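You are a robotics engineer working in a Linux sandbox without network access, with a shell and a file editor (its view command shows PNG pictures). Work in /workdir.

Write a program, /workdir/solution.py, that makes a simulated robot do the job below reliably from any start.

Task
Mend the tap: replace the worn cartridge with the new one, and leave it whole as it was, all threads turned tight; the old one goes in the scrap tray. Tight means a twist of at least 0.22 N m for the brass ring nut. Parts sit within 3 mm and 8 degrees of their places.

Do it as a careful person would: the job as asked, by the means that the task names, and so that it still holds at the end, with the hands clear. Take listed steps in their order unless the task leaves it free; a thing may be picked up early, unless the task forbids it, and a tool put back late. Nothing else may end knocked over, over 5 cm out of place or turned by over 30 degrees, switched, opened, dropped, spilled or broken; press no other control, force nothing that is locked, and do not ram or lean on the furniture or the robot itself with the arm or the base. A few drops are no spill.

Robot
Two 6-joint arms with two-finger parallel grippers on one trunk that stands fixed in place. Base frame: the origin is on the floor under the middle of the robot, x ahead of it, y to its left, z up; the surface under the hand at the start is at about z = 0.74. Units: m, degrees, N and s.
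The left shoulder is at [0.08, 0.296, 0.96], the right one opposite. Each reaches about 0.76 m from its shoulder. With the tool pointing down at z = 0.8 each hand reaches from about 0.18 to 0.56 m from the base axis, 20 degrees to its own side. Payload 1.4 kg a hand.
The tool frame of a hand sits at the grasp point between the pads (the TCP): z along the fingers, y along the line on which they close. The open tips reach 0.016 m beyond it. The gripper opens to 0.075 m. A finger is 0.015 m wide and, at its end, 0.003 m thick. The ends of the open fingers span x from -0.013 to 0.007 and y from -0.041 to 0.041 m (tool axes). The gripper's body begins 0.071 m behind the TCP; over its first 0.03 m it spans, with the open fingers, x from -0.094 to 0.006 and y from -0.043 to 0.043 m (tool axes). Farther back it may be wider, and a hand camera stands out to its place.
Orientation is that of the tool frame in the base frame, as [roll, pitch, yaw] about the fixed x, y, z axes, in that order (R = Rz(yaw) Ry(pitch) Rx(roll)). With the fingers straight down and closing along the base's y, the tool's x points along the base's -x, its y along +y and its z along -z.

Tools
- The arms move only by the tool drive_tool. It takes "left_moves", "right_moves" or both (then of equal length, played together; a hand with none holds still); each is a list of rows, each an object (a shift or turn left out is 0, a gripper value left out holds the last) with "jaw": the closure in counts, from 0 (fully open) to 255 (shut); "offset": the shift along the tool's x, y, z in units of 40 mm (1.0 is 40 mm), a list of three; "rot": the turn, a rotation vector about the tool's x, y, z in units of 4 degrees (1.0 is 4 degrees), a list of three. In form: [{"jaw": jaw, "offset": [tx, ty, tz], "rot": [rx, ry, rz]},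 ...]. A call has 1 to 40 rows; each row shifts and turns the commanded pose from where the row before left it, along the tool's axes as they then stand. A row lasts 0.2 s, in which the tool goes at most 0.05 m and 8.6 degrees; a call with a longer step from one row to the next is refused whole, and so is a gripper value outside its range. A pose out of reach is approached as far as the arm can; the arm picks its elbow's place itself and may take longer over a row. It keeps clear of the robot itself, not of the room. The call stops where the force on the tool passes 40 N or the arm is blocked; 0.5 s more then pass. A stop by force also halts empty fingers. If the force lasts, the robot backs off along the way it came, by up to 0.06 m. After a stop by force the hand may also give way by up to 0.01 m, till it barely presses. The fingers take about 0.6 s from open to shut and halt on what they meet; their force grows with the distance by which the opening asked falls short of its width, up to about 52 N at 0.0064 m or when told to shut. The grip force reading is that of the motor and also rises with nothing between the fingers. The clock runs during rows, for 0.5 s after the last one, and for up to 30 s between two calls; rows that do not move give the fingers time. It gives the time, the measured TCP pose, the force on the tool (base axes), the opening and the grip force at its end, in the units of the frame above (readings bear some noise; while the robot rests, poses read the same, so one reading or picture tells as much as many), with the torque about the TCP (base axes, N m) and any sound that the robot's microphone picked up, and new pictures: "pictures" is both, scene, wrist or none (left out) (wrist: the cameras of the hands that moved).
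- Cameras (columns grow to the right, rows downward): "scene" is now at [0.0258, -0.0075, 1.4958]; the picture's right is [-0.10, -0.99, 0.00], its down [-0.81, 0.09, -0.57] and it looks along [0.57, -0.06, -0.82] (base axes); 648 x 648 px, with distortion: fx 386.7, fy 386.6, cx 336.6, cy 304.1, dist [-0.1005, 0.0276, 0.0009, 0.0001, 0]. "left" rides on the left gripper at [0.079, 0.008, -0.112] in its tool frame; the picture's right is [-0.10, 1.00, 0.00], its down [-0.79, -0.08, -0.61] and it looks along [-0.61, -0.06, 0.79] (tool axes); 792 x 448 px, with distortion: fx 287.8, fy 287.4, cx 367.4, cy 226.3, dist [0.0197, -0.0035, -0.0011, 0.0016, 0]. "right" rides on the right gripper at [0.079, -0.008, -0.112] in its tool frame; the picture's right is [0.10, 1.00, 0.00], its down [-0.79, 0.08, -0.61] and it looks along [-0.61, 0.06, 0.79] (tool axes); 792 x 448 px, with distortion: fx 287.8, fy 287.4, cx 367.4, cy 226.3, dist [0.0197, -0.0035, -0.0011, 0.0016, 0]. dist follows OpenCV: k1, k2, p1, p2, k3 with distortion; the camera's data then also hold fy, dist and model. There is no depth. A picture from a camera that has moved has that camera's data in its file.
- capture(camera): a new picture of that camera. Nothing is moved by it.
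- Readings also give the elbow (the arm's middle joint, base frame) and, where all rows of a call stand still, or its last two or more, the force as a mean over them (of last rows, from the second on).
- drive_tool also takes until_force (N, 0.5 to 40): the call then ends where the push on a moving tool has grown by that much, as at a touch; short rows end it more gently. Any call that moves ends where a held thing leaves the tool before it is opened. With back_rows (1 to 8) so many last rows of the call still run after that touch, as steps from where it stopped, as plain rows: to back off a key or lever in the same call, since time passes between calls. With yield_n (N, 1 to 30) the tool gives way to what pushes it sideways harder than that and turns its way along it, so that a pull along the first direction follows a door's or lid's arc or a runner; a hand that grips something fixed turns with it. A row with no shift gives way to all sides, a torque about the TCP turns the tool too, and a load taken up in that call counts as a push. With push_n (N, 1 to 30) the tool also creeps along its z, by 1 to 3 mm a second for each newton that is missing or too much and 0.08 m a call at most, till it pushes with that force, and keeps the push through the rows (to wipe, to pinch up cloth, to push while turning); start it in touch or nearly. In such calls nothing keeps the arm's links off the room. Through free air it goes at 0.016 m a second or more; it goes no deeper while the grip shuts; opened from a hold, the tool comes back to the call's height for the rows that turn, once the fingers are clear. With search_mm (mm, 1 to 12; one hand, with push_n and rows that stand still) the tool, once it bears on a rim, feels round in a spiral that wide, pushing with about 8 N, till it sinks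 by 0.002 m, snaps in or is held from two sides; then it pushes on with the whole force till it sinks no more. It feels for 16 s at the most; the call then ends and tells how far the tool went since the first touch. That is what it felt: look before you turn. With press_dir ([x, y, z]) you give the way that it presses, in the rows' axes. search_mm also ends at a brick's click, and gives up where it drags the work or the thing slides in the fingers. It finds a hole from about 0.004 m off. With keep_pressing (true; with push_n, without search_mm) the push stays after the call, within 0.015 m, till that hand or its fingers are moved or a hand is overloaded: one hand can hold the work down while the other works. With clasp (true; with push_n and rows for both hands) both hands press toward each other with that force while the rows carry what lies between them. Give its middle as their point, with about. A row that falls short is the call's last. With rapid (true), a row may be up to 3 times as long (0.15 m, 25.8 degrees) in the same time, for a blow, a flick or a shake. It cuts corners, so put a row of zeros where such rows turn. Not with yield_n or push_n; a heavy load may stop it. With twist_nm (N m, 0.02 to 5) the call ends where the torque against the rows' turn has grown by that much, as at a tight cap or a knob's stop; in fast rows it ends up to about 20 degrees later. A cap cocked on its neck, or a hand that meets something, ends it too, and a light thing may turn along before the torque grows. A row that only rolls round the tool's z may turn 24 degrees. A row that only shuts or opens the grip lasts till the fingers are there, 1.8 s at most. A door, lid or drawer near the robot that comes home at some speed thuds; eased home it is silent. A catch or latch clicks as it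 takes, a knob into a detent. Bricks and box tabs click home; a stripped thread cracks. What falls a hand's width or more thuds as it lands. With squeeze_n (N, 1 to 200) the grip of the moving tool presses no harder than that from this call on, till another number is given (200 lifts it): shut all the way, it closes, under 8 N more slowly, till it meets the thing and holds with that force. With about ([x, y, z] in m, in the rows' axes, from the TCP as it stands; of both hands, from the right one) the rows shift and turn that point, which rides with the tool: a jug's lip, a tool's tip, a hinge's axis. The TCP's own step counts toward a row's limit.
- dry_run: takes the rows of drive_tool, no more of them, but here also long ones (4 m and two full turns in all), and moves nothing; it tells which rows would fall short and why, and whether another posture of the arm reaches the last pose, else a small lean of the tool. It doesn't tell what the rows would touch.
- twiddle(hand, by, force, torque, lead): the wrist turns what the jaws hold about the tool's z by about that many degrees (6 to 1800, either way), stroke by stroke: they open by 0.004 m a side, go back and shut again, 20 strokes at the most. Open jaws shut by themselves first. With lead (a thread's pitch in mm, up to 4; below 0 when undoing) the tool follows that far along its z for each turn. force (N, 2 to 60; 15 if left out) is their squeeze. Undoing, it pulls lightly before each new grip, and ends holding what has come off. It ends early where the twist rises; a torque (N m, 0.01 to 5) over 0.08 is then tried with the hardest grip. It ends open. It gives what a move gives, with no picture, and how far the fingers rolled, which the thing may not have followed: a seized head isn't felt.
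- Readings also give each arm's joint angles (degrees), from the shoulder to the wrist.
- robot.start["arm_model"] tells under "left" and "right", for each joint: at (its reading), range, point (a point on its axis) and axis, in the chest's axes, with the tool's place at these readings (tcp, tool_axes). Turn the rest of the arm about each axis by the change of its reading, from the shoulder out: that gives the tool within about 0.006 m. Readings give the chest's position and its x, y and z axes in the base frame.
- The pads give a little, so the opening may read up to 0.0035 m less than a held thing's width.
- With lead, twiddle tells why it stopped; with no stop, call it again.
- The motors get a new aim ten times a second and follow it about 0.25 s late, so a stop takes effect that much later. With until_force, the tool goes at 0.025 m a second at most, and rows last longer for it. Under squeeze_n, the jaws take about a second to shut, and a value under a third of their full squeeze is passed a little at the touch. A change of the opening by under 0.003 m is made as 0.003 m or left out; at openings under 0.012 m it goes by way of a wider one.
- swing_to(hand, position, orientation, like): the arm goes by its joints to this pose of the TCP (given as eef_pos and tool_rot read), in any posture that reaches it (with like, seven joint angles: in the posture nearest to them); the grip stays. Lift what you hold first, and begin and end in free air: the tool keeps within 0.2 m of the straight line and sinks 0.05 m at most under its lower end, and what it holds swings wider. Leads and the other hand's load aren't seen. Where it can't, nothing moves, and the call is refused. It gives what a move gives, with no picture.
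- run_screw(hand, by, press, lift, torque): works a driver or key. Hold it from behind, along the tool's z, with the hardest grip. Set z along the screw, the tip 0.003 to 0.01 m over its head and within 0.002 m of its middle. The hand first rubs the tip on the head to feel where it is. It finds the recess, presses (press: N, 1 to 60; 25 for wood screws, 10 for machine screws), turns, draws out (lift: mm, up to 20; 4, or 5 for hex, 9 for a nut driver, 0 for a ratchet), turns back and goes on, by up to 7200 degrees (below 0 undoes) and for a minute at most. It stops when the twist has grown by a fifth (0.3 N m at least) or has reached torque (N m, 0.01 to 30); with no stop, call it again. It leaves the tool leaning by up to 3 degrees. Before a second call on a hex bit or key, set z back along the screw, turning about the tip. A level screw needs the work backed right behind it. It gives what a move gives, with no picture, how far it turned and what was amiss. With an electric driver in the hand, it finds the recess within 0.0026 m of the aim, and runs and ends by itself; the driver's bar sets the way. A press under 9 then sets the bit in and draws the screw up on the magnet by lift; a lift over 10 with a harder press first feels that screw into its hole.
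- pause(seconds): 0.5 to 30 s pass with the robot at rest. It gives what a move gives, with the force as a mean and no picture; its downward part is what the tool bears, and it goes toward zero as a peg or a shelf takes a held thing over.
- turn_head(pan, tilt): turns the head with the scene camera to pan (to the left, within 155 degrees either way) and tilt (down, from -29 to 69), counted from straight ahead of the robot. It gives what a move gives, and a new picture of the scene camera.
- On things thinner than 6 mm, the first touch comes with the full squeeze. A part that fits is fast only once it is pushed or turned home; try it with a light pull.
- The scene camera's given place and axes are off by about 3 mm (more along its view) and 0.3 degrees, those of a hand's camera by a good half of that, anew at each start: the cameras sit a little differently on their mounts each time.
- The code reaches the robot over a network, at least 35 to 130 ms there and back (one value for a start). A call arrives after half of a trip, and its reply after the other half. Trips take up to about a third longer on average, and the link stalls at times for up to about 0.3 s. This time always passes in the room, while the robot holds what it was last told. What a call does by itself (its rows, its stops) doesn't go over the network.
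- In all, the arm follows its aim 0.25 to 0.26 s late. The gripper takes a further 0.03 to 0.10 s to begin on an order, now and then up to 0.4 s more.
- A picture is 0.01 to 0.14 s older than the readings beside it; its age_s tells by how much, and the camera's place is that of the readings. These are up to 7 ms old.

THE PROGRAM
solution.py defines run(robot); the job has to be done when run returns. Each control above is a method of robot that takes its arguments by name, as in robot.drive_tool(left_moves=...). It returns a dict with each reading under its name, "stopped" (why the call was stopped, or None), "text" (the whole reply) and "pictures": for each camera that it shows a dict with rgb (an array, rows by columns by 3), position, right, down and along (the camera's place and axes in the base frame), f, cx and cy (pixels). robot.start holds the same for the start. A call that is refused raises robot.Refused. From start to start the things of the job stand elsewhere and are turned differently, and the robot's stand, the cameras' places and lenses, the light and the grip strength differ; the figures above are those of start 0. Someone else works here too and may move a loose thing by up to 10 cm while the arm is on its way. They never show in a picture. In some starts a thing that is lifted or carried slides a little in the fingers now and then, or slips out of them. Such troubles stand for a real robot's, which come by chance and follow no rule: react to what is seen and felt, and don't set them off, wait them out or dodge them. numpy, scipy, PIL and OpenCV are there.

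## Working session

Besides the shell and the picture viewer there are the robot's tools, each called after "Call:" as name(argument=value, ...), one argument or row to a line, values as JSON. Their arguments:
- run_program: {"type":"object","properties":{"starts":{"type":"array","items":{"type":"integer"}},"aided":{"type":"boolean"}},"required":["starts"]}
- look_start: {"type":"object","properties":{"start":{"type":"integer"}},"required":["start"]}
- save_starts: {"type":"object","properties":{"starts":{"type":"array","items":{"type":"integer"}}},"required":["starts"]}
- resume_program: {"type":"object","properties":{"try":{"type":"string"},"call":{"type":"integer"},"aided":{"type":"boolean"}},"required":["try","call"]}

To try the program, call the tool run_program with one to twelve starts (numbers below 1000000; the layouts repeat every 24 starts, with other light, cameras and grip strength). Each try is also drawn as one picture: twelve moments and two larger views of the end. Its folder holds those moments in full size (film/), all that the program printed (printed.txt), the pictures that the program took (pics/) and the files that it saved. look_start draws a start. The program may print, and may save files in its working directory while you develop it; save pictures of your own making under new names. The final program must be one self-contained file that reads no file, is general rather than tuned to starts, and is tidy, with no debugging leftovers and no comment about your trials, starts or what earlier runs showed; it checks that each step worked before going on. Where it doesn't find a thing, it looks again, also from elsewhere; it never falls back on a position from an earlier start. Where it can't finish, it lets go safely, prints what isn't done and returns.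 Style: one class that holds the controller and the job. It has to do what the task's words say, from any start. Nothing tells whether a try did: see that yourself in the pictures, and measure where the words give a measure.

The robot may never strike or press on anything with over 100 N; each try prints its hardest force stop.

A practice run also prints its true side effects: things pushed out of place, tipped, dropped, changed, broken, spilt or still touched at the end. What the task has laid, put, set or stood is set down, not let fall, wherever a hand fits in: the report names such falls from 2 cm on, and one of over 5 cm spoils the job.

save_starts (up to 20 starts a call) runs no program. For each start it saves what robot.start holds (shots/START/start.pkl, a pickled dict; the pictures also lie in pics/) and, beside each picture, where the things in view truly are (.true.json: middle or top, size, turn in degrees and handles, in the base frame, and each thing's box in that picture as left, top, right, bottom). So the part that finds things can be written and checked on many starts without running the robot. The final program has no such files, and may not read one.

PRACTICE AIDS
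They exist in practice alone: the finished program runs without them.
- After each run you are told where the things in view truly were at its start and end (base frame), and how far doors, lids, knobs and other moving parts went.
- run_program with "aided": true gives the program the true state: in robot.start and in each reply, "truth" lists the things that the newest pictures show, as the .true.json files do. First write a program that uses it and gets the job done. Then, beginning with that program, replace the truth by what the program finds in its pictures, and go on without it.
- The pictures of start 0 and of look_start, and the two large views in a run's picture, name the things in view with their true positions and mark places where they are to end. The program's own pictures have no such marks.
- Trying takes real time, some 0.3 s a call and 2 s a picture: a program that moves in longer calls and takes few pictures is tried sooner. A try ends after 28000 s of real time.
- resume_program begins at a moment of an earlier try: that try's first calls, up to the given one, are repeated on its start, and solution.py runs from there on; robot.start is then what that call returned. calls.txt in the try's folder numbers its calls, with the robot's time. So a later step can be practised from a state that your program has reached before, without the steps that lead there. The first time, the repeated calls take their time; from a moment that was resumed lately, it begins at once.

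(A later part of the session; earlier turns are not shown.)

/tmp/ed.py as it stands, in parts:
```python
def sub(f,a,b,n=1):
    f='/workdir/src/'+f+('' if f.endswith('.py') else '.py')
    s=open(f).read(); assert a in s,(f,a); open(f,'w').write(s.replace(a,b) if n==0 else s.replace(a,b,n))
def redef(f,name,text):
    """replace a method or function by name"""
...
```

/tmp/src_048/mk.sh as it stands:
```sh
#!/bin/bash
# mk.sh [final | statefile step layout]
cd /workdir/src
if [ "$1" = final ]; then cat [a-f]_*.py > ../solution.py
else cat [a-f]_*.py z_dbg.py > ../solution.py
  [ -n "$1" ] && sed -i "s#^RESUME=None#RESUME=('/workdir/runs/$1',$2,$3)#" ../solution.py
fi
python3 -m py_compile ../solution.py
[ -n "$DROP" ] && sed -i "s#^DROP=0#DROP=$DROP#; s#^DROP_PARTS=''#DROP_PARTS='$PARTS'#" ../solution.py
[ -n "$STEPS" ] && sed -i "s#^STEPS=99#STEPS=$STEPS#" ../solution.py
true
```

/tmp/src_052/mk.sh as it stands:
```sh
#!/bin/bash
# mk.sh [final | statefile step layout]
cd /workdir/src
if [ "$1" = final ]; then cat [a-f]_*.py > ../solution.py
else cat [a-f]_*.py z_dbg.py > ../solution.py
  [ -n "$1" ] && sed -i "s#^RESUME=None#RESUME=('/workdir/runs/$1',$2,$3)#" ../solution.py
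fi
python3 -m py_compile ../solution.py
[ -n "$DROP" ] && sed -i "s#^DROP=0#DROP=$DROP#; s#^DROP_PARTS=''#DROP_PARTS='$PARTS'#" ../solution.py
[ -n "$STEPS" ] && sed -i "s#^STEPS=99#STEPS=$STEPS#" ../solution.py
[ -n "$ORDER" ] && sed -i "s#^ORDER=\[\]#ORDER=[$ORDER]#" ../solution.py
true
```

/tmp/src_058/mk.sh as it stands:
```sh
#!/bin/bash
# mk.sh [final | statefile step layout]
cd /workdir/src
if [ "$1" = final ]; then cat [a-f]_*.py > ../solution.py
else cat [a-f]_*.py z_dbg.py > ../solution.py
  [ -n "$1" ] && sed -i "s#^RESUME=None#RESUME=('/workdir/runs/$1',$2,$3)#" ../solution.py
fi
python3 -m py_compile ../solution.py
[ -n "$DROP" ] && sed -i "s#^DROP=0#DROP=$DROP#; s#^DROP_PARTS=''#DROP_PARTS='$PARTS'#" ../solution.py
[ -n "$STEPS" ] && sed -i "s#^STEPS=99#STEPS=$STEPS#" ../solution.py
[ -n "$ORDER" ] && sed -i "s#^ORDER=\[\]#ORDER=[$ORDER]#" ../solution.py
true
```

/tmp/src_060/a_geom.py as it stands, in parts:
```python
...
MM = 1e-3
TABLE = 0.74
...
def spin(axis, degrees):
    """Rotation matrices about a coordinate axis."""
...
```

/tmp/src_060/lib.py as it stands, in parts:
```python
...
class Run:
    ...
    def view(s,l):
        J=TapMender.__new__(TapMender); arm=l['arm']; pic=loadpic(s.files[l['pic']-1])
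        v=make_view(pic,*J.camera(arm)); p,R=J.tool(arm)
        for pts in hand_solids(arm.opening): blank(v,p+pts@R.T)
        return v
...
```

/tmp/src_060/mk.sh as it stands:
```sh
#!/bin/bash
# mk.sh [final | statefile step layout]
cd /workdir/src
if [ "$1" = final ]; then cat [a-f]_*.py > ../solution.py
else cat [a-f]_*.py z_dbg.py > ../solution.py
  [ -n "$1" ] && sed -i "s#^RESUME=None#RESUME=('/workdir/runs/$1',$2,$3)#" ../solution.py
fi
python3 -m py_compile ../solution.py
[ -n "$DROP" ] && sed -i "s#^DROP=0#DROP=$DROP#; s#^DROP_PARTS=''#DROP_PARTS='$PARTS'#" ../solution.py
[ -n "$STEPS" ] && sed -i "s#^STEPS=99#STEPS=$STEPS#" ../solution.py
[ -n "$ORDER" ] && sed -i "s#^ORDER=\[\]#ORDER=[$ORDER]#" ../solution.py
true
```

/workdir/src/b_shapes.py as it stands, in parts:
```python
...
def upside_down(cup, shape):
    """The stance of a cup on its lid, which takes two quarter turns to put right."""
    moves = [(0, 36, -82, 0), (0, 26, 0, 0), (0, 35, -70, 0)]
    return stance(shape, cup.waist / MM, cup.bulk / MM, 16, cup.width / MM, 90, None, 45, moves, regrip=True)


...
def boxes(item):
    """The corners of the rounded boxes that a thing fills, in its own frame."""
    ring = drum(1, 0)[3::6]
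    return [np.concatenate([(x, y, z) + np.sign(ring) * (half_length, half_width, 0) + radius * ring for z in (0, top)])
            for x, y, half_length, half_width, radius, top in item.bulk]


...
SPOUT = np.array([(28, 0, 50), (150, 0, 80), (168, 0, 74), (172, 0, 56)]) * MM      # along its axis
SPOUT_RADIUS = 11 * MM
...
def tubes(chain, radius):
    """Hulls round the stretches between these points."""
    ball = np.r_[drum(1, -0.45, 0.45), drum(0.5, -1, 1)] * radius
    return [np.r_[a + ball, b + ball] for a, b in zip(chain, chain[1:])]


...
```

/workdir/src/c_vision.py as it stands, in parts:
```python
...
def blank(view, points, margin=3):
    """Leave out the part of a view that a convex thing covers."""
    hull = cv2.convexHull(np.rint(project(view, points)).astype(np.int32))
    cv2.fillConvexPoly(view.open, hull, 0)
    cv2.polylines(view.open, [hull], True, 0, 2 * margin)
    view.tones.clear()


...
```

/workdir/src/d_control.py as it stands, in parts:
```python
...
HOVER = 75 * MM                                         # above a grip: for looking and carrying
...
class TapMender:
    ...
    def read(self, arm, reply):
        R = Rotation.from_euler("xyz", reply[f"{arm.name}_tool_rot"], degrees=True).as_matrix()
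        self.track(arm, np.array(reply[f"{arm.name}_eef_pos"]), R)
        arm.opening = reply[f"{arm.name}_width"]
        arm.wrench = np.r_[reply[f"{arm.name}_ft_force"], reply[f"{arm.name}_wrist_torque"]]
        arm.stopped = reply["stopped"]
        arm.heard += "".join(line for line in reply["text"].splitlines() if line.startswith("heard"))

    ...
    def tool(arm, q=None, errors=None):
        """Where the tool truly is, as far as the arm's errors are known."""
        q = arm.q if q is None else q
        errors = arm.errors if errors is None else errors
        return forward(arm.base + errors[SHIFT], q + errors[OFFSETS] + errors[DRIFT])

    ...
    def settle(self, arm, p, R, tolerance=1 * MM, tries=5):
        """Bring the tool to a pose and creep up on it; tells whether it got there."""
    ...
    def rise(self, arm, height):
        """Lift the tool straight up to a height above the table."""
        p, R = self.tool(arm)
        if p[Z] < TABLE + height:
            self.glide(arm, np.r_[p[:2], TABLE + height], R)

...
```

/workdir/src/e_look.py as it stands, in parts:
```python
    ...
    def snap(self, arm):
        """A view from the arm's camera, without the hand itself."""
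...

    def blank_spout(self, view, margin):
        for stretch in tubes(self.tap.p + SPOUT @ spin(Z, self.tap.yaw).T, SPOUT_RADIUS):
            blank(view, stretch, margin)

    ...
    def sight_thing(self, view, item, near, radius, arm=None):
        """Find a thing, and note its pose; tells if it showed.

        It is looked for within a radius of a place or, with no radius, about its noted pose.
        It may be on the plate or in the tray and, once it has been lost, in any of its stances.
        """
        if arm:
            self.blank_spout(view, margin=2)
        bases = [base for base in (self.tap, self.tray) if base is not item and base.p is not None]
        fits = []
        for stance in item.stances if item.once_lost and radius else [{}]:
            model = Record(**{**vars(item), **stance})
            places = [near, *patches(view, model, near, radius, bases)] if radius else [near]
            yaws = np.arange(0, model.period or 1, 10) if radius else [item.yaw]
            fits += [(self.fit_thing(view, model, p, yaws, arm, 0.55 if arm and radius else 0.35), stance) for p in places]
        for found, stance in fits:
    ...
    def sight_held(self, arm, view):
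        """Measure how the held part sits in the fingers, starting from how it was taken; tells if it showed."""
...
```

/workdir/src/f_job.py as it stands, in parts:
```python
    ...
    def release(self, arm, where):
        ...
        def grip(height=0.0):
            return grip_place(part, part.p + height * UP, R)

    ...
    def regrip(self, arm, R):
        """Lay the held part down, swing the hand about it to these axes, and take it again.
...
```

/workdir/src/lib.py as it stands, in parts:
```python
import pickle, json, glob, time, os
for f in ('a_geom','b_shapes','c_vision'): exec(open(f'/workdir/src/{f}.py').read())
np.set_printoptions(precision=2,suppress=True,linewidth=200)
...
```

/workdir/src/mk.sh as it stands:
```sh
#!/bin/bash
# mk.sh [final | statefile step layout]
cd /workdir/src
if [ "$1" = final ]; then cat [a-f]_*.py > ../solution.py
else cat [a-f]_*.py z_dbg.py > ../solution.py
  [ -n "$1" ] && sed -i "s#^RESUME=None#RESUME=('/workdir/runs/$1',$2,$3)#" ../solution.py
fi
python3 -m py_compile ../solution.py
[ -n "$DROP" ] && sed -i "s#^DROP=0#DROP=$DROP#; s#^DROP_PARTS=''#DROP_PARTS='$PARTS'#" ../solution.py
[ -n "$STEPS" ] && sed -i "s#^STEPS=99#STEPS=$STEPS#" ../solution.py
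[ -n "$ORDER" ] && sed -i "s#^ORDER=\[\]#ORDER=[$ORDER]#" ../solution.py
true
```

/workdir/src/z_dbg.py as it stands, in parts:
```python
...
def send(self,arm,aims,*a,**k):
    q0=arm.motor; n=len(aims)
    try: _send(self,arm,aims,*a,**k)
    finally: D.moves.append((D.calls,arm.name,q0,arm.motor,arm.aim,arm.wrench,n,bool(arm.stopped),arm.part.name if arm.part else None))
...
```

```bash
cd /workdir; sed -n 1,360p src/f_job.py
```

```text
    # ------------------------------------------------------------ picking and placing

    def seat(self, part):
        """Where a part's foot is on the tap, and the bearing of its lever arm or key there."""
        return self.tap.p + part.seat * UP, self.tap.yaw + (0 if part is self.lever else KEY_SLOT)

    def note_seated(self, part):
        part.p, part.yaw = self.seat(part)
        part.where = "tap"

    def tool_for(self, arm, foot, R):
        """The tool pose that gives the held part this pose."""
        axes = R @ arm.hold[1].T
        return foot - axes @ arm.hold[0], axes

    def grasp(self, arm, part):
        """Shut the fingers on a part at its noted pose, and check that they hold it."""
        self.send(arm, [], opening=0, rest=1, squeeze_n=FULL_SQUEEZE)
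        if abs(arm.opening - part.width) > 3.5 * MM:
            self.send(arm, [], opening=self.gape(part))
            if part.where == "tap" and self.height_over_seat(part, 0.4) == np.inf:
                part.where = "lost"
            raise RuntimeError(f"the fingers missed the {part.name}")
        p, R = self.tool(arm)
        arm.hold = arm.taken = R.T @ (part.p - p) * [1, 0, 1], R.T @ spin(Z, part.yaw)
        arm.part = part
        if part.where == "table":
            part.where, self.key_missed = "hand", []

    def release(self, arm, where):
        part = arm.part
        self.relax(arm)
        part.p, R = self.held_pose(arm)
        part.yaw, part.where, arm.part = bearing(R[:, X]), where, None
        self.send(arm, [], opening=self.gape(part))
        if where == "tap":
            self.note_seated(part)
        else:
            part.p[Z] = TABLE

    def lose(self, arm):
        part, arm.part = arm.part, None
        if part.where == "hand":
            part.p, part.where = np.r_[self.tool(arm)[0][:2], TABLE], "lost"
        raise RuntimeError(f"the {part.name} slipped out of the fingers")

    def find(self, arm, item):
        """Find a thing again: from where the hand is (then True is returned), from elsewhere, or where the head sees one."""
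        def seen(arm, near, radius):
            view = self.snap(arm)
            if arm.part:
                self.sight_held(arm, view)
            if length(self.tool(arm)[0] - self.tap.p) < 0.22:
                self.sight_tap(arm, view)
            return self.sight_thing(view, item, near, radius, arm)

        def sought(arm, near):
            tried.append(near)
            return any(self.go_to_see(arm, near, 0.3, turn) and seen(arm, near, 0.22) for turn in (0, 60, -60, 100, -100))

        tried = []
        if (in_view := seen(arm, item.p, 0.13)) or sought(arm, item.p):
            return in_view
        for view in self.scene_views():
            for place in self.strays(view, item):
                if length(tried - place).min() > 0.06:
                    seeker = min(self.arms, key=lambda arm: length(place - arm.base))
                    self.use(seeker)
                    found = sought(seeker, place)
                    self.withdraw()
                    if found:
                        return False
        item.where = "lost"
        raise RuntimeError(f"the {item.name} is nowhere to be seen")

    def pick(self, arm, part, onward):
        """Take a part from the table; onward() gives the cost of each grip for what is to follow.

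        Tells whether it was taken, which it isn't if, seen from near by, no grip suits.
        """
        def grip(height=0.0):
            return grip_place(part, part.p + height * UP, R)

        hovered, lying, alike = None, part.lying, 0
        for _ in range(6):
            costs = self.pick_costs(arm, part) + onward()
            heading, tilt = self.cheapest(costs + self.shunned - 0.4 * alike)
            alike = np.exp(-(wrap(HEADINGS - heading) / 25) ** 2 - ((TILTS - tilt) / 12) ** 2)
            R = pointing(heading, tilt)
            if costs.min() > IMPOSSIBLE:
                return False
            if hovered and length(grip() - hovered[0]) < 0.025 and length(to_vector(R @ hovered[1].T)) < 30:
                break
            hovered = grip(), R
            self.travel(arm, self.reach(arm, grip(HOVER), R), self.gape(part))
            in_view = self.find(arm, part)
            if part.lying is not lying:
                raise RuntimeError(f"the {part.name} is another way up than it seemed")
        else:
            return False
        self.shunned += 0.3 * alike
        if not in_view:
            self.travel(arm, self.reach(arm, grip(HOVER), R))
        self.settle(arm, grip(part.bulk[:, -1].max() - part.grip + 0.017), R, 2.5 * MM)
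        expected = part.p
        seen = self.sight_thing(self.snap(arm), part, part.p, 0, arm)
        if length(part.p - expected) > 0.01 or not (seen or self.distance(expected + 0.07 * UP, expected) < 0.04):
            self.rise(arm, grip(HOVER)[Z] - TABLE)
            raise RuntimeError(f"the {part.name} is no longer where it was")
        self.settle(arm, grip(), R, 1.5 * MM)
        self.sight_thing(self.snap(arm), part, part.p, 0, arm)
        self.settle(arm, grip(), R)
        self.grasp(arm, part)
        self.shunned = 0
        self.draw_away(arm)
        self.rise(arm, grip(HOVER)[Z] - TABLE)
        self.sight_held(arm, self.snap(arm))
        return True

    def draw_away(self, arm):
        """Where the held part stands close to something or under the spout, shift it aside before it is lifted."""
        p, R = self.tool(arm)
        shifts = np.concatenate([[(0, 0, 4)], *(drum(radius, 4)[::4] for radius in (10, 20, 30))]) * MM
        room = self.clearance(self.hand_points(arm, arm.opening), p + shifts, R)
        if room[0] < 6 * MM:
            self.glide(arm, p + shifts[np.argmax(np.minimum(room, 0.015) - 0.3 * length(shifts))], R)

    def hold_costs(self, arm, foot, spare=None):
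        """The cost of standing the held part at a place, for every heading; and the part's yaws there."""
        yaws = HEADINGS[:, 0] + 90 - bearing(arm.hold[1][Y])
        p, R = self.tool_for(arm, foot, spin(Z, yaws))
        return self.pose_costs(arm, self.gape(arm.part), p, R, foot if spare is None else spare), yaws

    def set_down(self, arm, foot, yaw):
        """Lower the held part until what is beneath bears it, let go and lift the hand."""
        p, R = self.tool_for(arm, foot, spin(Z, yaw))
        self.settle(arm, p + 12 * MM * UP, R, 2 * MM, tries=3)
        if self.sink(arm, p - 20 * MM * UP, R):
            raise RuntimeError(f"nothing bears the {arm.part.name}")
        self.release(arm, "table")
        self.rise(arm, p[Z] - TABLE + HOVER)

    def is_bare(self, arm, spot):
        view = self.snap(arm)
        self.sight_held(arm, view)
        pixels = project(view, table_grid(spot, 0.04, 4 * MM))
        return sample(tone(view, "not table"), pixels).mean() < 0.06

    def come_over_spot(self, arm, taker, ways):
        """Carry the held part over a free spot that suits the arm which will take it from there.

        ways(spot) gives the costs of the ways to set it down there, and the tool's pose over the spot for each.
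        Returns the spot and the number of the way.
        """
        for _ in range(5):
            spots = self.spots[self.distance(self.spots) > 0.06]
            reach = {a.name: length((spots - a.base)[:, :2]) for a in self.arms}
            effort = (abs(reach[arm.name] - 0.36) + abs(reach[taker.name] - 0.36)
                      + 3 * np.maximum(0.10 - self.distance(spots), 0))
            if taker is arm:
                effort += 0.7 * length(spots - self.tap.p) + 0.5 * np.maximum(0.6 - np.max(list(reach.values()), 0), 0)
            spot = spots[min(np.argsort(effort)[:90:6], key=lambda index: ways(spots[index])[0].min() + 5 * effort[index])]
            costs, p, R = ways(spot)
            way = costs.argmin()
            self.travel(arm, self.reach(arm, p[way], R[way]))
            if self.is_bare(arm, spot):
                return spot, way
            self.spots = self.spots[length(self.spots - spot) > 0.05]
        raise RuntimeError(f"there is no free spot for the {arm.part.name}")

    def park(self, arm, taker, facing=None):
        """Stand the held part on a free spot; with facing, its x is to point that way from the taker's line of reach."""
        def ways(spot):
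            costs, yaws = self.hold_costs(arm, spot)
            if facing is not None:
                costs = costs + 0.03 * np.maximum(abs(wrap(yaws - bearing(spot - taker.base) - facing)) - 20, 0)
            return costs, *self.tool_for(arm, spot + HOVER * UP, spin(Z, yaws))

        spot, way = self.come_over_spot(arm, taker, ways)
        self.set_down(arm, spot, self.hold_costs(arm, spot)[1][way])

    def use(self, arm):
        """Get the other arm out of the way, and let this one learn its errors if it hasn't yet."""
        for other in self.arms:
            if other is not arm:
                self.go_home(other)
        if not arm.calibrated:
            self.calibrate(arm, 2)

    def fetch(self, part, takers, onward, facing=None):
        """Have one of these arms hold a part with a grip that suits onward(arm).

        Where none can, the part is first moved to a handier spot, by whichever arm gets at it.
        """
        for _ in range(5):
            best = lambda arm: (self.pick_costs(arm, part) + onward(arm)).min()
            taker = min(takers, key=best)
            if best(taker) < IMPOSSIBLE:
                self.use(taker)
                if self.pick(taker, part, lambda: onward(taker)):
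                    return taker
                continue
            taker = min(takers, key=lambda arm: onward(arm).min())
            mover = min(self.arms, key=lambda arm: self.pick_costs(arm, part).min() + 2 * (arm is not taker))
            self.use(mover)
            if self.pick(mover, part, lambda: self.turning_costs(mover, part, facing)):
                self.park(mover, taker, facing)
        if min(self.pick_costs(arm, part).min() for arm in self.arms) > IMPOSSIBLE:
            self.shove(part)
        raise RuntimeError(f"no grip suits the {part.name}")

    def shove(self, part):
        """Push a part that no grip gets at towards open table, with the fingertips from the side."""
        def tips_at(shift, R):
            return part.p + shift + 10 * MM * UP - R @ FINGERTIPS, R

        def costs(arm, shift, spare):
            return self.pose_costs(arm, 15 * MM, *tips_at(shift, pointing(HEADINGS, TILTS)), spare)

        arm = min(self.arms, key=lambda arm: costs(arm, 0, part.p).min())
        ways = drum(1, 0)[::3]
        starts, ends, goals = -42 * MM * ways, 20 * MM * ways, part.p + 45 * MM * ways
        room = np.minimum(self.distance(np.linspace(part.p, goals, 7), part.p), 0.06).mean(0)
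        effort = length(goals[:, None] - self.spots).min(1) + abs(length((goals - arm.base)[:, :2]) - 0.36)
        awkward = np.array([np.max([costs(arm, start, None), costs(arm, 0, part.p), costs(arm, end, part.p)], axis=0)
                            for start, end in zip(starts, ends)])
        best = np.argmin(awkward.min((1, 2)) + 50 * effort - 100 * room)
        if awkward[best].min() > IMPOSSIBLE:
            return
        R = pointing(*self.cheapest(awkward[best]))
        self.use(arm)
        self.travel(arm, self.reach(arm, *tips_at(starts[best] + HOVER * UP, R)), 15 * MM)
        for height in (40 * MM, 0):
            self.sight_thing(self.snap(arm), part, part.p, 0, arm)
            self.settle(arm, *tips_at(starts[best] + height * UP, R), 2 * MM, tries=3)
        self.glide(arm, *tips_at(ends[best], R), stride=0.006)
        self.glide(arm, *tips_at(0, R))
        self.rise(arm, part.bulk[0, -1] + HOVER)
        part.p, part.where = goals[best], "lost"

    def turning_costs(self, arm, part, facing):
        """What each grip costs for standing a part down again with its key facing a given way."""
        if facing is None:
            return 0
        roll = abs(wrap(HEADINGS - part.yaw + facing))
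        return 0.02 * np.maximum(roll - 70, 0) + 1.0 * (abs(np.sin(np.radians(HEADINGS - part.yaw))) > 0.8)

    # ------------------------------------------------------------ work on the tap

    def tap_costs(self, part):
        """What each grip costs for taking a part off the tap or putting it on, as it will point there."""
        foot, yaw = self.seat(part)
        costs = self.grip_costs(self.main, part, foot, lift=part.clear - part.seat)
        costs += IMPOSSIBLE * (TILTS > 35)
        turn = np.radians(HEADINGS - yaw)
        if part is self.lever:
            return costs + IMPOSSIBLE * ((abs(np.sin(turn)) > 0.6) | (np.cos(turn) < 0)) + abs(np.sin(turn))
        if part is self.new:
            return costs + IMPOSSIBLE * (np.cos(turn) > -0.7) + abs(np.sin(turn))
        if part is self.nut:
            ahead = abs(wrap(HEADINGS[:, 0] - bearing(foot - self.main.base))) < 90
            return costs + self.grip_costs(self.main, part, foot, lift=6 * MM)[ahead].max(0)
        return costs

    def onward_to_tap(self, part):
        """The same costs, counted by the grip on the part as it stands on the table."""
        costs = self.tap_costs(part)
        if not part.period:
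            return costs.min(0)
        return np.roll(costs, round(wrap(part.yaw - self.seat(part)[1]) / 10), axis=0)

    def go_over_tap(self, p, R, opening=None):
        """Travel to a pose from which the tap is worked on, and look."""
        arm = self.main
        self.travel(arm, self.reach(arm, p, R), opening)
        self.look(arm)

    def servo(self, p, R, tolerance=1 * MM):
        """Bring the open hand to a pose at the tap, checking by the plate."""
        for _ in range(3):
            self.settle(self.main, p, R, tolerance)
            if self.look(self.main) and length(self.tool(self.main)[0] - p) < 1.5 * tolerance:
                return
        if length(self.tool(self.main)[0] - p) > 5 * MM:
            raise RuntimeError("the hand can't be brought to the tap")

    def pull_off(self, part, extra_costs=0):
        """Take hold of a push-fitted part and pull, harder and harder, till it comes off."""
        arm = self.main
        R = pointing(*self.cheapest(self.tap_costs(part) + extra_costs))
        p = grip_place(part, part.p, R)
        self.go_over_tap(self.tap.p + OVER_TAP * UP, R, self.gape(part))
        self.servo(p, R)
        self.grasp(arm, part)
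        self.look(arm)
        for newtons in (8, 12, 15, 18, 21, 24, 27, 31, 35, 39):
            self.push(arm, -newtons)
            if self.tool(arm)[0][Z] > p[Z] + 12 * MM:
                return self.lift_clear(p, R)
        self.release(arm, "tap")
        raise RuntimeError(f"the {part.name} doesn't come off")

    def lift_clear(self, p, R):
        """Lift the held part, now free, off the tap; p and R are the tool's pose at the seat."""
        arm = self.main
        arm.part.where = "hand"
        self.relax(arm)
        self.glide(arm, p + (arm.part.clear - arm.part.seat + 8 * MM) * UP, R, stride=0.012)
        self.look(arm)

    def nut_foot(self):
        return self.tap.p + (self.nut.seat + THREAD_PITCH * self.nut_undone / 360) * UP

    def nut_pose(self, heading, tilt):
        R = pointing(heading, tilt)
        return grip_place(self.nut, self.nut_foot(), R), R

    def wind(self, start, end, tilt, turn=7.8, **options):
        """Turn the hand about the tap's axis from one heading to another."""
        arm = self.main
        path = [arm.q] + [self.reach(arm, *self.nut_pose(heading, tilt)) for heading in np.linspace(start, end, 30)[1:]]
        self.follow(arm, self.paced(arm, np.array(path), 0.01, turn), free=not arm.part, **options)

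    def heading(self, arm):
        """The hand's heading, counted within half a turn of the arm's swing."""
        return arm.q[0] + wrap(bearing(self.tool(arm)[1][:, Y]) - 90 - arm.q[0])

    def stroke_ends(self):
        swing = bearing(self.tap.p - self.main.base)
        return swing - 95, swing + 95

    def grip_nut(self, heading):
        """Take hold of the nut on its thread with the hand at this heading; returns the hand's tilt."""
        arm, nut = self.main, self.nut
        tilt = self.cheapest(self.tap_costs(nut))[1]
        p, R = self.nut_pose(heading, tilt)
        if length(self.tool(arm)[0] - p) > 0.015:
            self.go_over_tap(self.tap.p + OVER_TAP * UP, R, OPEN)
            self.settle(arm, p, R, 2 * MM)
        else:
            self.wind(self.heading(arm), heading, tilt)
        self.look(arm)
        self.settle(arm, p, R, 1.5 * MM, tries=3)
        nut.p = self.nut_foot()
        self.grasp(arm, nut)
        return tilt

    def nut_lifts(self):
        """Pull lightly at the held nut and, if it is free of its thread, lift it off."""
        arm = self.main
        p, R = self.tool(arm)
        for newtons in (7, 12):
            self.push(arm, -newtons)
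            if self.tool(arm)[0][Z] > p[Z] + 4 * MM:
                self.nut_undone = THREAD_LENGTH
                self.lift_clear(p, R)
                return True
        return False
```

```bash
cd /workdir; sed -n 360,700p src/f_job.py
```

```text
    def unscrew(self):
        """Undo the ring nut stroke by stroke, till a light pull lifts it."""
        arm = self.main
        low, high = self.stroke_ends()
        for _ in range(12):
            self.wind(low, high, self.grip_nut(low))
            self.nut_undone = min(self.nut_undone + self.heading(arm) - low, THREAD_LENGTH)
            if self.nut_undone > THREAD_LENGTH / 2 and self.nut_lifts():
                return
            self.release(arm, "tap")
        raise RuntimeError("the ring nut doesn't come off")

    def align(self, foot, R):
        """Bring the held part to a pose over the tap, by pictures of it and the plate together."""
        arm = self.main
        seen = []
        for _ in range(4):
            self.settle(arm, *self.tool_for(arm, foot, R), 0.7 * MM, tries=4)
            seen.append(self.look(arm))
            error = difference(*self.held_pose(arm), foot, R)
            if seen[-1] and length(error[:3] * [1, 1, 0.3]) < 0.9 * MM:
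                break
        if not any(seen):
            raise RuntimeError(f"the {arm.part.name} can't be seen in the fingers")
        if length(error[:2]) > 7 * MM or length(error[3:5]) > 4:
            raise RuntimeError(f"this grip doesn't bring the {arm.part.name} over the tap")

    def wiggle(self, place, R):
        """Bear lightly on the held part, twist it to and fro, and lead it round a place in a spiral."""
        arm = self.main
        foot = np.r_[place[:2], self.held_pose(arm)[0][Z]]
        u = np.linspace(0, 1, 25)[1:]
        feet = foot + apply(spin(Z, 900 * u), np.outer(np.sin(np.pi * u), [2.5 * MM, 0, 0]))
        turns = spin(Z, (6 if arm.part.period else 10) * np.sin(6 * np.pi * u)) @ R
        self.follow(arm, [self.reach(arm, *self.tool_for(arm, *pose)) for pose in zip(feet, turns)], free=False, load=4)

    def offer(self, part):
        """Lower the held part onto the tap till it is engaged, feeling round if it stalls.

        Returns the tool's pose for the part on its seat.
        """
        arm = self.main
        foot, yaw = self.seat(part)
        if not part.period:
            costs, yaws = self.hold_costs(arm, foot + (part.clear - part.seat - 0.03) * UP)
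            aside = abs(wrap(HEADINGS[:, 0] - self.stroke_ends()[1])) if part is self.nut else 0
            yaw = yaws[np.argmin(costs + 0.02 * aside)]
        self.go_over_tap(*self.tool_for(arm, self.tap.p + (part.clear + 0.015) * UP, spin(Z, yaw)))
        self.settle(arm, *self.tool_for(arm, self.tap.p + part.clear * UP, spin(Z, yaw)), 2 * MM)
        for ahead, aside, twist in OFFERS:
            place = self.tap.p + spin(Z, self.heading(arm)) @ [ahead * MM, aside * MM, 0]
            R = spin(Z, yaw + twist)
            self.align(place + (part.rim + 5 * MM) * UP, R)
            for wiggles in range(3):
                if wiggles:
                    self.wiggle(place, R)
                if self.sink(arm, *self.tool_for(arm, place + part.engaged * UP, R)):
                    return self.tool_for(arm, place + part.seat * UP, R)
            self.relax(arm)
        self.lift_clear(*self.tool_for(arm, foot, spin(Z, yaw)))
        raise RuntimeError(f"the {part.name} doesn't go on")

    def press(self):
        """Bear down harder and harder, till something snaps home."""
        arm = self.main
        for newtons in (10, 15, 19, 23, 27):
            if "snap" not in arm.heard:
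                self.push(arm, newtons)

    def is_home(self, part):
        """The dome and the lever snap home; the cartridge, which doesn't, is judged by its height."""
        return "snap" in self.main.heard if part is not self.new else abs(self.height_over_seat(part)) < 4.5 * MM

    def push_on(self, part):
        """Fit the held part and press it down with the fingers that hold it."""
        arm = self.main
        arm.heard = ""
        p, R = self.offer(part)
        part.where = "tap"
        self.sink(arm, p, R)
        self.press()
        self.release(arm, "tap")

    def press_on_top(self, part):
        """Press a part that sits on the tap home with the fingertips."""
        arm = self.main
        R = pointing(*self.cheapest(self.tap_costs(part)))
        p = self.seat(part)[0] + part.crown * UP - R @ FINGERTIPS
        self.rise(arm, OVER_TAP)
        self.go_over_tap(self.tap.p + OVER_TAP * UP, R, part.hole)
        self.servo(p + 15 * MM * UP, R)
        self.sink(arm, p - 5 * MM * UP, R)
        self.press()
        if "snap" not in arm.heard:
            self.send(arm, [], rest=15, push_n=30)
        self.relax(arm)
        self.rise(arm, OVER_TAP)
        self.send(arm, [], opening=self.gape(part))

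    def tighten(self):
        """Turn the held nut on by small steps; tells whether it got tight."""
        arm = self.main
        for _ in range(12):
            self.send(arm, [arm.aim + [0, 0, 0, 0, 0, 1.2]], rest=2)
            if arm.wrench[5] > TIGHT:
                return True
        return False

    def turn_down(self, tilt):
        """Give the held nut one stroke down its thread; tells whether it got tight."""
        arm = self.main
        start = self.heading(arm)
        self.wind(start, self.stroke_ends()[0], tilt, 7.8 if self.nut_undone > 350 else 4.5, twist_nm=0.25)
        self.nut_undone = max(self.nut_undone - (start - self.heading(arm)), 0)
        return (arm.stopped or arm.wrench[5] > 0.2) and self.tighten()

    def start_nut(self):
        """Set the held ring nut on its thread and turn it till it has caught."""
        arm, nut = self.main, self.nut
        for _ in range(3):
            self.nut_undone = THREAD_LENGTH
            p, R = self.offer(nut)
            self.wiggle(self.tap.p, R @ arm.hold[1])
            self.sink(arm, p - 5 * MM * UP, R)
            nut.where = "tap"
            self.turn_down(tilt_of(R))
            if not self.nut_lifts():
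                return self.release(arm, "tap")
        raise RuntimeError("the ring nut doesn't catch its thread")

    def screw_down(self):
        """Turn the ring nut down its thread till it is tight; tells whether it then sits on its seat."""
        for _ in range(14):
            tilt = self.grip_nut(self.stroke_ends()[1])
            tight = self.turn_down(tilt)
            self.release(self.main, "tap")
            if tight:
                return self.nut_undone < 0.4 * THREAD_LENGTH and abs(self.height_over_seat(self.nut)) < 3 * MM
        return False

    # ------------------------------------------------------------ the job

    def take_off(self, part):
        if part.where == "tap":
            self.unscrew() if part is self.nut else self.pull_off(part)
        if part.where == "hand" and part is not self.worn:
            self.park(self.main, self.main)

    def scrap(self, part):
        """Stand a part in the tray, passing it to the other arm by way of the table if need be."""
        def spots():
            return self.tray.p + block((0, -0.022, 0.022), (0,), (self.tray.floor,)) @ spin(Z, self.tray.yaw).T

        def onward(arm):
            return np.min([self.grip_costs(arm, part, spot, spare=self.tray.p) for spot in spots()], axis=(0, 1))

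        looked = False
        for _ in range(8):
            if part.where == "table" and covers(self.tray, part.p):
                return
            arm = next((arm for arm in self.arms if arm.part is part), None) or self.fetch(part, self.arms, onward)
            costs, yaws = map(np.array, zip(*(self.hold_costs(arm, spot, self.tray.p) for spot in spots())))
            best = np.unravel_index(np.argmin(costs + [[0], [0.3], [0.3]]), costs.shape)
            spot, yaw = spots()[best[0]], yaws[best]
            if costs[best] > IMPOSSIBLE:
                self.park(arm, min(self.arms, key=lambda arm: onward(arm).min()))
                looked = False
            elif looked and length((self.held_pose(arm)[0] - spot)[:2]) < 0.03:
                self.set_down(arm, spot, yaw)
                self.find(arm, self.tray)
                self.find(arm, part)
                looked = False
            else:
                self.travel(arm, self.reach(arm, *self.tool_for(arm, spot + HOVER * UP, spin(Z, yaw))))
                self.find(arm, self.tray)
                looked = True
        raise RuntimeError("the hand doesn't get over the tray")

    def put_on(self, part):
        """Fit a part and make sure that it is home; one that isn't comes off again."""
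        if part.where == "table":
            facing = {self.new.name: 180, self.lever.name: 0}.get(part.name)
            self.fetch(part, [self.main], lambda arm: self.onward_to_tap(part), facing)
        if part.where == "hand":
            self.start_nut() if part is self.nut else self.push_on(part)
        if part is self.nut:
            home = self.screw_down()
        elif not (home := self.is_home(part)):
            self.press_on_top(part)
            home = self.is_home(part)
        if not home:
            self.take_off(part)
            raise RuntimeError(f"the {part.name} didn't go home")
        self.rise(self.main, OVER_TAP)

    def let_go(self):
        """Empty the hands, safely, and lift them clear of the things."""
        for arm in self.arms:
            if arm.part and arm.part.where == "tap":
                self.release(arm, "tap")
            if not arm.part:
                self.send(arm, [], opening=max(arm.opening, 58 * MM))
            self.rise(arm, OVER_TAP)
            if arm.part:
                self.park(arm, arm)

    def retrieve_all(self):
        for item in (self.tray, *self.parts):
            if item.where == "lost" or item.lying and item is not self.worn:
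                self.retrieve(item)

    def recover(self):
        self.let_go()
        self.retrieve_all()

    def retrieve(self, item):
        """Find a lost thing, take it off the tap if it has fallen onto it, and stand it up if need be."""
        item.once_lost = True
        if item is not self.tray and not item.lying and length((item.p - self.tap.p)[:2]) < 0.06 and self.unperch(item):
            return self.park(self.main, self.main)
        self.find(min(self.arms, key=lambda arm: length(self.tool(arm)[0] - item.p)), item)
        item.where = "table"
        if item.lying and item is not self.worn:
            self.stand_up(item)

    def unperch(self, part):
        """Look for a fallen part on top of the tap and, if it is there, lift it off."""
        self.use(self.main)
        self.go_over_tap(self.tap.p + OVER_TAP * UP, pointing(*self.cheapest(self.tap_costs(part))), OPEN)
        height = self.height_over_seat(part, 0.4)
        if height < np.inf:
            self.note_seated(part)
            part.p[Z] += height
            self.pull_off(part)
        elif part is self.dome and self.sight_cocked(part):
            self.pull_off(part, 3 * abs(np.sin(np.radians(HEADINGS - part.yaw))))
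        return self.main.part is part

    def stand_up(self, part):
        """Take a lying part, and set it down so nearly upright that it tips onto its foot."""
        def onward(arm):
            askew = 0 * HEADINGS if remedy.turn is None else abs(wrap(HEADINGS - part.yaw - remedy.turn))
            return IMPOSSIBLE * ((TILTS < remedy.least_tilt) | (askew > 10))

        def poses(spot):
            """The tool's poses through the moves, for every heading."""
            ahead, up, tilt, lean = np.transpose([np.add(remedy.moves[0], (0, 35, 0, 0)), *remedy.moves])
            R = spin(Z, HEADINGS) @ spin(X, lean) @ pointing(0, taken_at + tilt)
            return spot + apply(spin(Z, HEADINGS), np.c_[ahead, 0 * up, up] * MM) - R @ PAD, R

        def ways(spot):
            p, R = poses(spot)
            empty = Record(**{**vars(arm), "part": None})
            return self.pose_costs(empty, self.gape(part), p, R, None).max(1), p[:, 0], R[:, 0]

        remedy = part.lying
        arm = self.fetch(part, self.arms, onward, facing=remedy.turn)
        taken_at = tilt_of(self.tool(arm)[1])
        spot, way = self.come_over_spot(arm, self.main, ways)
        p, R = (moves[way] for moves in poses(spot))
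        self.settle(arm, p[1], R[1], 2 * MM, tries=3)
        if remedy.regrip:
            self.regrip(arm, R[2])
        self.send(arm, [], rest=3, squeeze_n=LIGHT_SQUEEZE)
        for pose in zip(p[2:], R[2:]):
            self.glide(arm, *pose, stride=0.008, free=False)
        self.sink(arm, p[-1] - 15 * MM * UP, R[-1])
        self.release(arm, "lost")
        self.glide(arm, p[-1] - R[-1] @ (40 * MM * UP), R[-1])
        self.rise(arm, OVER_TAP)
        part.p = spot
        self.find(arm, part)
        part.where = "table"
        if part.lying:
            raise RuntimeError(f"the {part.name} didn't stand up")

    def regrip(self, arm, R):
        """Lay the held part down, swing the hand about it to these axes, and take it again.

        The fingers open only a little, so that a round part can't roll away.
        """
        part = arm.part
        p, axes = self.tool(arm)
        self.sink(arm, p - 20 * MM * UP, axes)
        self.relax(arm)
        p, axes = self.tool(arm)
        arm.part, part.where, part.p = None, "lost", np.r_[p[:2], TABLE]
        self.send(arm, [], opening=part.width + 10 * MM)
        self.settle(arm, p + (axes - R) @ PAD, R, 2 * MM, tries=3)
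        arm.part, part.where = part, "hand"
        self.send(arm, [], opening=0, rest=1)

    def steps(self):
        """The job as a list of (name, method, arguments)."""
        steps = [("finding the things", self.survey), ("measuring the arm's errors", self.get_ready)]
        steps += [(f"taking the {part.name} off", self.take_off, part) for part in (self.lever, self.dome, self.nut, self.worn)]
        steps += [("scrapping the worn cartridge", self.scrap, self.worn)]
        steps += [(f"fitting the {part.name}", self.put_on, part) for part in (self.new, self.nut, self.dome, self.lever)]
        return steps + [("getting the hands clear", self.withdraw)]

    def get_ready(self):
        if not self.calibrate(self.main, 3):
            raise RuntimeError("the tap doesn't show in the hand's camera")
        self.retrieve_all()

    def withdraw(self):
        for arm in self.arms:
            self.go_home(arm)

    def attempt(self, name, method, *arguments, remedy=None):
        """Do one step, again after each setback and its remedy; tells whether it got done."""
        for setbacks in range(PATIENCE):
            try:
                if setbacks and remedy:
                    remedy()
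                method(*arguments)
                return True
            except (RuntimeError, self.robot.Refused) as error:
                print(f"Setback while {name}: {error}")
        return False

    def mend(self):
        steps = self.steps()
        while steps and self.attempt(*steps[0], remedy=self.recover):
            steps.pop(0)
        if steps:
            self.attempt("letting go", self.let_go)
            self.attempt("getting the hands clear", self.withdraw)
            print("Not done: " + "; ".join(step[0] for step in steps[:-1] or steps))
        else:
            print("The tap is mended.")


def run(robot):
    TapMender(robot).mend()
```

```bash
cd /workdir; cat src/z_dbg.py; cat /tmp/ed.py; cat src/lg
```

```text
# ======== development wrapper ========
import pickle, time, traceback, os, builtins, copy
np.set_printoptions(precision=1, suppress=True, linewidth=220)
_log = open('log.txt', 'w')
def log(*a):
    s=' '.join(map(str,a))
    import re
    s=re.sub(r' +',' ',s).replace('[ ','[').replace(' ]',']')
    _log.write('  '*D.depth+s+'\n'); _log.flush()
D = Record(depth=0, calls=0, t=0, truth=[], pics=0, looks=[], job=None, fits=[], moves=[])
DROP=0
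DROP_PARTS=''
import random
random.seed(os.urandom(8))
def inject(k):
    for arm in D.job.arms:
        rows=k.get(arm.name+'_moves')
        if not rows: continue
        if not arm.part or arm.part.where!='hand': D.fuse=None if not any(a.part for a in D.job.arms) else getattr(D,'fuse',None); continue
        if getattr(D,'fuse',None) is None:
            D.dropped=getattr(D,'dropped',{})
            ok=(not DROP_PARTS or arm.part.name in DROP_PARTS) and arm.part.name not in D.dropped and random.random()<DROP
            D.fuse=random.randrange(2,22) if ok else 1e9
        if D.fuse>=len(rows) or len(k)>1 or any('jaw' in r for r in rows): D.fuse-=len(rows); continue
        i=max(D.fuse,0); D.fuse=1e9
        rows[i]=dict(rows[i],jaw=int(255*(1-(arm.opening+0.003)/0.075)))
        del rows[min(i+3,36):]
        rows+=[{},{},{'jaw':255},{}]
        D.dropped[arm.part.name]=1; D.injected=True
        log('INJECT',arm.part.name,i,len(rows),(D.job.held_pose(arm)[0]-D.job.tap.p)*1e3)
class Pk(pickle.Pickler):
    def reducer_override(s,o): return (type(None),()) if getattr(o,'__name__','').startswith('shows_') else NotImplemented
def dump(o,f): Pk(f).dump(o)
class Proxy:
    def __init__(s, r): s.r=r; s.start=r.start
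    def __getattr__(s, n):
        f=getattr(s.r,n)
        if not callable(f) or isinstance(f,type): return f
        def g(**k):
            if n=='drive_tool' and DROP and D.job: inject(k)
            o=f(**k)
            if getattr(D,'injected',0): D.injected=False; o['stopped']='injected'
            pass; D.calls+=1; D.t=o.get('time_s',D.t)
            if o.get('pictures'): D.truth=o.get('truth',[]); D.pics+=1
            ex=[l for l in o['text'].split('\n') if l and not l.startswith(('time_s','left_','right_','chest','head','taken')) and 'stops so far' not in l and 'joints allow' not in l]
            if ex: log('!!',D.calls,[e[:150] for e in ex])
            if 'left the tool' in o['text']: log('SLIP',D.calls,[o[k] for k in ('left_eef_pos','right_eef_pos')])
            return o
        return g
TN={'lever':'tap lever','dome':'chrome dome','ring nut':'brass ring nut','worn cartridge':'worn cartridge','new cartridge':'new cartridge','scrap tray':'scrap tray','tap':'chrome dome'}
def truth(item):
    L=[t for t in D.truth if t['name']==TN.get(item.name) and 'centre' in t]
    if not L: return None
    t=L[0]; p=np.array(t['centre']); yaw=t['yaw']; p[2]=t['foot_top_z'][0]
    if item.name=='lever': p=p-spin(Z,yaw)@[0.0325,0,0]
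    if 'cartridge' in item.name: yaw-=90; p=p-spin(Z,yaw)@[0.001,0,0]
    if item.name=='tap': p[2]=TABLE
    return p,yaw,t.get('tilt')
def cmp(item,p,R):
    t=truth(item)
    if t is None: return ''
    off=getattr(D,'off',np.zeros(3))
    return f'ERR {(p-off-t[0])*1e3} yaw {wrap(bearing(R[:,0])-t[1]) if item.period else 0:.1f} tilt {np.degrees(np.arccos(min(R[2,2],1))):.1f}/{t[2]}'
def state(job,arm):
    p,R=job.tool(arm); o=job.tap.p if job.tap.p is not None else 0
    lead=np.degrees(job.jacobian(arm).T@-arm.wrench/STIFFNESS)
    return f'#{D.calls} t{D.t} {arm.name[0]} p{(p-o)*1e3} h{job.heading(arm):.0f} tl{-np.degrees(np.arcsin(R[2,0])):.1f},{np.degrees(np.arcsin(R[2,1])):.1f} w{arm.opening*1e3:.1f} F{arm.wrench[:3]} Tz{arm.wrench[5]:.2f} lead{arm.aim-arm.motor}'
def nm(a): return a.name if isinstance(a,Record) and hasattr(a,'name') else (f'{a:.3g}' if isinstance(a,float) else '' if isinstance(a,(np.ndarray,Record)) or callable(a) or isinstance(a,list) else str(a))
_fit=fit
def fit(*a,**k):
    r=_fit(*a,**k); D.fits.append(r); return r
def hook(name,enter):
    f=getattr(TapMender,name)
    def g(self,*a,**k):
        head=name+'('+','.join(x for x in map(nm,a) if x)+')'
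        if name in ('take_off','scrap','put_on','recover') and D.depth==0:
            dump(({k:v for k,v in self.__dict__.items() if k!='robot' and not callable(v)},getattr(D,'off',0)),open(f'state_{D.calls}.pkl','wb'))
        if enter: log('>',head,f'#{D.calls} t{D.t}'); D.depth+=1
        arm=next((x for x in a if isinstance(x,Record) and hasattr(x,'aim')),self.main)
        if name.startswith('sight_') and name not in ('sight_spout','sight_cocked'):
            D.fits=[]; item=a[1] if name=='sight_thing' else None
            if name=='sight_thing' and (len(a)<5 or a[4] is None): arm=None
            D.looks.append(dict(kind=name,pic=D.pics,arm=copy.deepcopy(arm),item=copy.deepcopy(item),tap=copy.deepcopy(self.tap),truth=D.truth,args=a[2:4] if item else None,off=getattr(D,'off',0)))
        try: r=f(self,*a,**k)
        finally:
            if enter: D.depth-=1
        fs=[(x.hits,round(float(x.share),2)) for x in D.fits]
        if name=='sight_tap': log(head,'pic',D.pics,r,fs,'x',D.fits[-1].x*[1e3,1e3,1e3,1,1,1],'p',(self.tool(arm)[0]-self.tap.p)*1e3, *(['off',arm.errors[OFFSETS],'t',arm.errors[SHIFT]*1e3,'m',arm.errors[MOUNT]*[1e3,1e3,1e3,1,1,1]] if D.pics%10==0 or D.pics<6 else []))
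        elif name=='sight_thing':
            it=a[1]
            if it.name=='tap' and r and truth(it): D.off=it.p-truth(it)[0]
            log(head,'pic',D.pics,r,fs,*([(it.p-self.tap.p)*1e3,f'{it.yaw:.0f}'+(' LYING%d'%[s.get('lying') is it.lying for s in it.stances].index(True) if it.lying else ''),cmp(it,it.p,spin(Z,it.yaw))] if r else []))
        elif name=='sight_held':
            D.held=arm if r else None
            log(head,'pic',D.pics,r,fs,'hold',arm.hold[0]*1e3,'x',D.fits[-1].x*[1e3,1e3,1e3,1,1,1],cmp(arm.part,*self.held_pose(arm)))
        elif name=='look':
            if arm.part: log(' held at',(self.held_pose(arm)[0]-self.tap.p)*1e3,cmp(arm.part,*self.held_pose(arm)))
        elif not enter: log(head,'' if r is None else f'{r*1e3:.1f} {fs}' if name=='height_over_seat' else r,state(self,arm))
        return r
    setattr(TapMender,name,g)
for n in ('take_off','scrap','put_on','pick','park','offer','align','set_down','find','calibrate','recover','press_on_top','retrieve','stand_up','regrip','unperch','shove'): hook(n,True)
for n in ('travel','settle','sink','push','grasp','release','wind','rise','sight_tap','sight_thing','sight_held','look','is_bare','tighten','wiggle','height_over_seat','strays','sight_cocked'): hook(n,False)
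_send=TapMender.send
def send(self,arm,aims,*a,**k):
    q0=arm.motor; n=len(aims)
    try: _send(self,arm,aims,*a,**k)
    finally: D.moves.append((D.calls,arm.name,q0,arm.motor,arm.aim,arm.wrench,n,bool(arm.stopped),arm.part.name if arm.part else None))
TapMender.send=send
_follow=TapMender.follow
def follow(self,arm,path,*a,**k):
    if 'opening' in k and arm.part: log(' carry zmax %.0f'%((self.tool(arm,np.array(path))[0][:,2].max()-TABLE)*1e3), 'room %.0f'%(1e3*self.clearance(self.hand_points(arm,arm.opening),*self.tool(arm,np.array(path))).min()))
    _follow(self,arm,path,*a,**k)
    if k.get('free') is False and D.depth and arm.part and arm.part.lying: log(' follow',state(self,arm))
TapMender.follow=follow
def print(*a):
    log('PRINT',*a)
    if not (DROP and 'slipped' in a[0]): builtins.print(f'#{D.calls}',a[0].split(': ')[-1] if DROP else a[0])
RESUME=None
STEPS=99
ORDER=[]
def run(robot):
    if RESUME:
        job=TapMender.__new__(TapMender); job.__dict__,D.off=pickle.load(open(RESUME[0],'rb')); job.robot=Proxy(robot); D.calls=int(RESUME[0].split('_')[-1][:-4])
        job.robot.start=dict(pickle.load(open('/workdir/shots/%d/start.pkl'%RESUME[2],'rb')))
        fresh=TapMender(job.robot)
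        for k,v in fresh.__dict__.items(): job.__dict__.setdefault(k,v)
        for a,b in zip([job.tap,job.tray,job.platform,*job.parts],[fresh.tap,fresh.tray,fresh.platform,*fresh.parts]):
            ks=[s.get('lying') is a.lying for s in a.stances].index(True) if getattr(a,'lying',None) and hasattr(a,'stances') else 0
            vars(b).update(b.stances[ks]); a.__dict__.update({k:v for k,v in b.__dict__.items() if k not in ('p','yaw','where','once_lost')}); vars(a).setdefault('once_lost',False)
        job.tap.shape.append(solid(tubes(SPOUT, SPOUT_RADIUS + 2 * MM)[0] / MM, layer=2))
        if job.bare is None:
            import glob,json
            dd=os.path.dirname(RESUME[0]); f=sorted(glob.glob(dd+'/pics/*scene.png'))[1][:-4]; pic=json.load(open(f+'.json')); pic['rgb']=cv2.imread(f+'.png')[:,:,::-1].copy()
            j=TapMender.__new__(TapMender); j.__dict__=pickle.load(open(dd+'/state_9.pkl','rb'))[0]
            for a in j.arms: a.motor=HOME*[a.side,1,1,1,1,1]
            j.platform=fresh.platform; f2=TapMender(job.robot)
            for a,b in zip([j.tap,j.tray,*j.parts],[f2.tap,f2.tray,*f2.parts]): a.bulk=b.bulk
            j.map_table(make_view(pic)); job.grid,job.bare=j.grid,j.bare
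        steps=job.steps; job.steps=lambda: steps()[2+RESUME[1]:][:STEPS]
        D.job=job
        if len(RESUME)>3: job.attempt('recovering',job.recover)
    else: job=TapMender(Proxy(robot))
    D.job=job
    if ORDER:
        all_steps=job.steps
        def mk(s):
            def m(*a):
                if getattr(D,'cur',None) is not s: D.cur=s; D.dropped={}
                s[1](*a)
            return (s[0],m,*s[2:])
        job.steps=lambda: all_steps()[:2]+[mk(list(all_steps()[2+k])) for k in ORDER]+all_steps()[-1:]
    try: job.mend()
    except Exception: log(traceback.format_exc()); print('FAILED',traceback.format_exc()[-300:])
    dump((D.looks,D.moves),open('looks.pkl','wb'))
def sub(f,a,b,n=1):
    f='/workdir/src/'+f+('' if f.endswith('.py') else '.py')
    s=open(f).read(); assert a in s,(f,a); open(f,'w').write(s.replace(a,b) if n==0 else s.replace(a,b,n))
def redef(f,name,text):
    """replace a method or function by name"""
    import re
    f='/workdir/src/'+f+('' if f.endswith('.py') else '.py')
    s=open(f).read()
    m=re.search(r'^( *)def '+name+r'\(',s,re.M); assert m,(f,name)
    ind=m.group(1); i=m.start()
    m2=re.compile(r'\n+(?=^ {0,%d}\S)'%len(ind),re.M).search(s,m.end())
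    j=m2.start() if m2 else len(s.rstrip('\n'))
    s=s[:i]+text.strip('\n')+s[j:] if text.strip() else s[:i].rstrip('\n')+s[j:]
    open(f,'w').write(s)
#!/bin/bash
# lg run [from-pattern] [n] 
sed 's/ lead\[.*//; s/ off \[.*//' /workdir/runs/$1/log.txt | sed -n "/${2:-.}/,\$p" | grep -Ev "${4:-^NOTHING}" | sed "s#\[(.*), (.*), (.*)\]#[..]#" | cut -c1-175 | head -${3:-1000}
```

```bash
cd /workdir; cat > /tmp/e1.py <<'EOF'
exec(open('/tmp/ed.py').read())
redef('e_look','blank_spout','''
    def blank_tap(self, view, margin):
        """Leave the tap's body and spout out of a view."""
        blank(view, self.tap.p + boxes(self.tap)[1], margin)
        for stretch in tubes(self.tap.p + SPOUT @ spin(Z, self.tap.yaw).T, SPOUT_RADIUS):
            blank(view, stretch, margin)
''')
sub('e_look','self.blank_spout(','self.blank_tap(',0)
sub('f_job','''        self.rise(arm, grip(HOVER)[Z] - TABLE)
        self.sight_held(arm, self.snap(arm))
''','''        self.rise(arm, grip(HOVER)[Z] - TABLE)
        if self.tool(arm)[0][Z] < grip(HOVER / 2)[Z]:
            self.release(arm, "lost")
            raise RuntimeError(f"the {part.name} can't be lifted")
        self.sight_held(arm, self.snap(arm))
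''')
sub('f_job','''        self.settle(arm, p[1], R[1], 2 * MM, tries=3)
        if remedy.regrip:
            self.regrip(arm, R[2])
''','''        self.settle(arm, p[1], R[1], 2 * MM, tries=3)
        if remedy.regrip:
            self.regrip(arm, R[2])
            p, R = p[2:], R[2:]
            self.settle(arm, p[1], R[1], 2 * MM, tries=3)
''')
sub('f_job','''        self.send(arm, [], opening=0, rest=1)

    def steps''','''        self.send(arm, [], opening=0, rest=1)
        self.rise(arm, self.tool(arm)[0][Z] - TABLE + 25 * MM)

    def steps''')
sub('f_job','swing the hand about it to these axes, and take it again.','swing the hand about it to these axes, and take it up again.')
sub('b_shapes','moves = [(0, 36, -82, 0), (0, 26, 0, 0), (0, 35, -70, 0)]','moves = [(0, 36, -82, 0), (0, 26, 0, 0), (0, 36, -76, 0)]')
EOF
python3 /tmp/e1.py; grep -n "blank_spout" src/*.py; STEPS=1 src/mk.sh 060_start120/state_54.pkl 7 0,1; ls runs | tail -3
```

```text
060_start126
060_start127
061_start120
```

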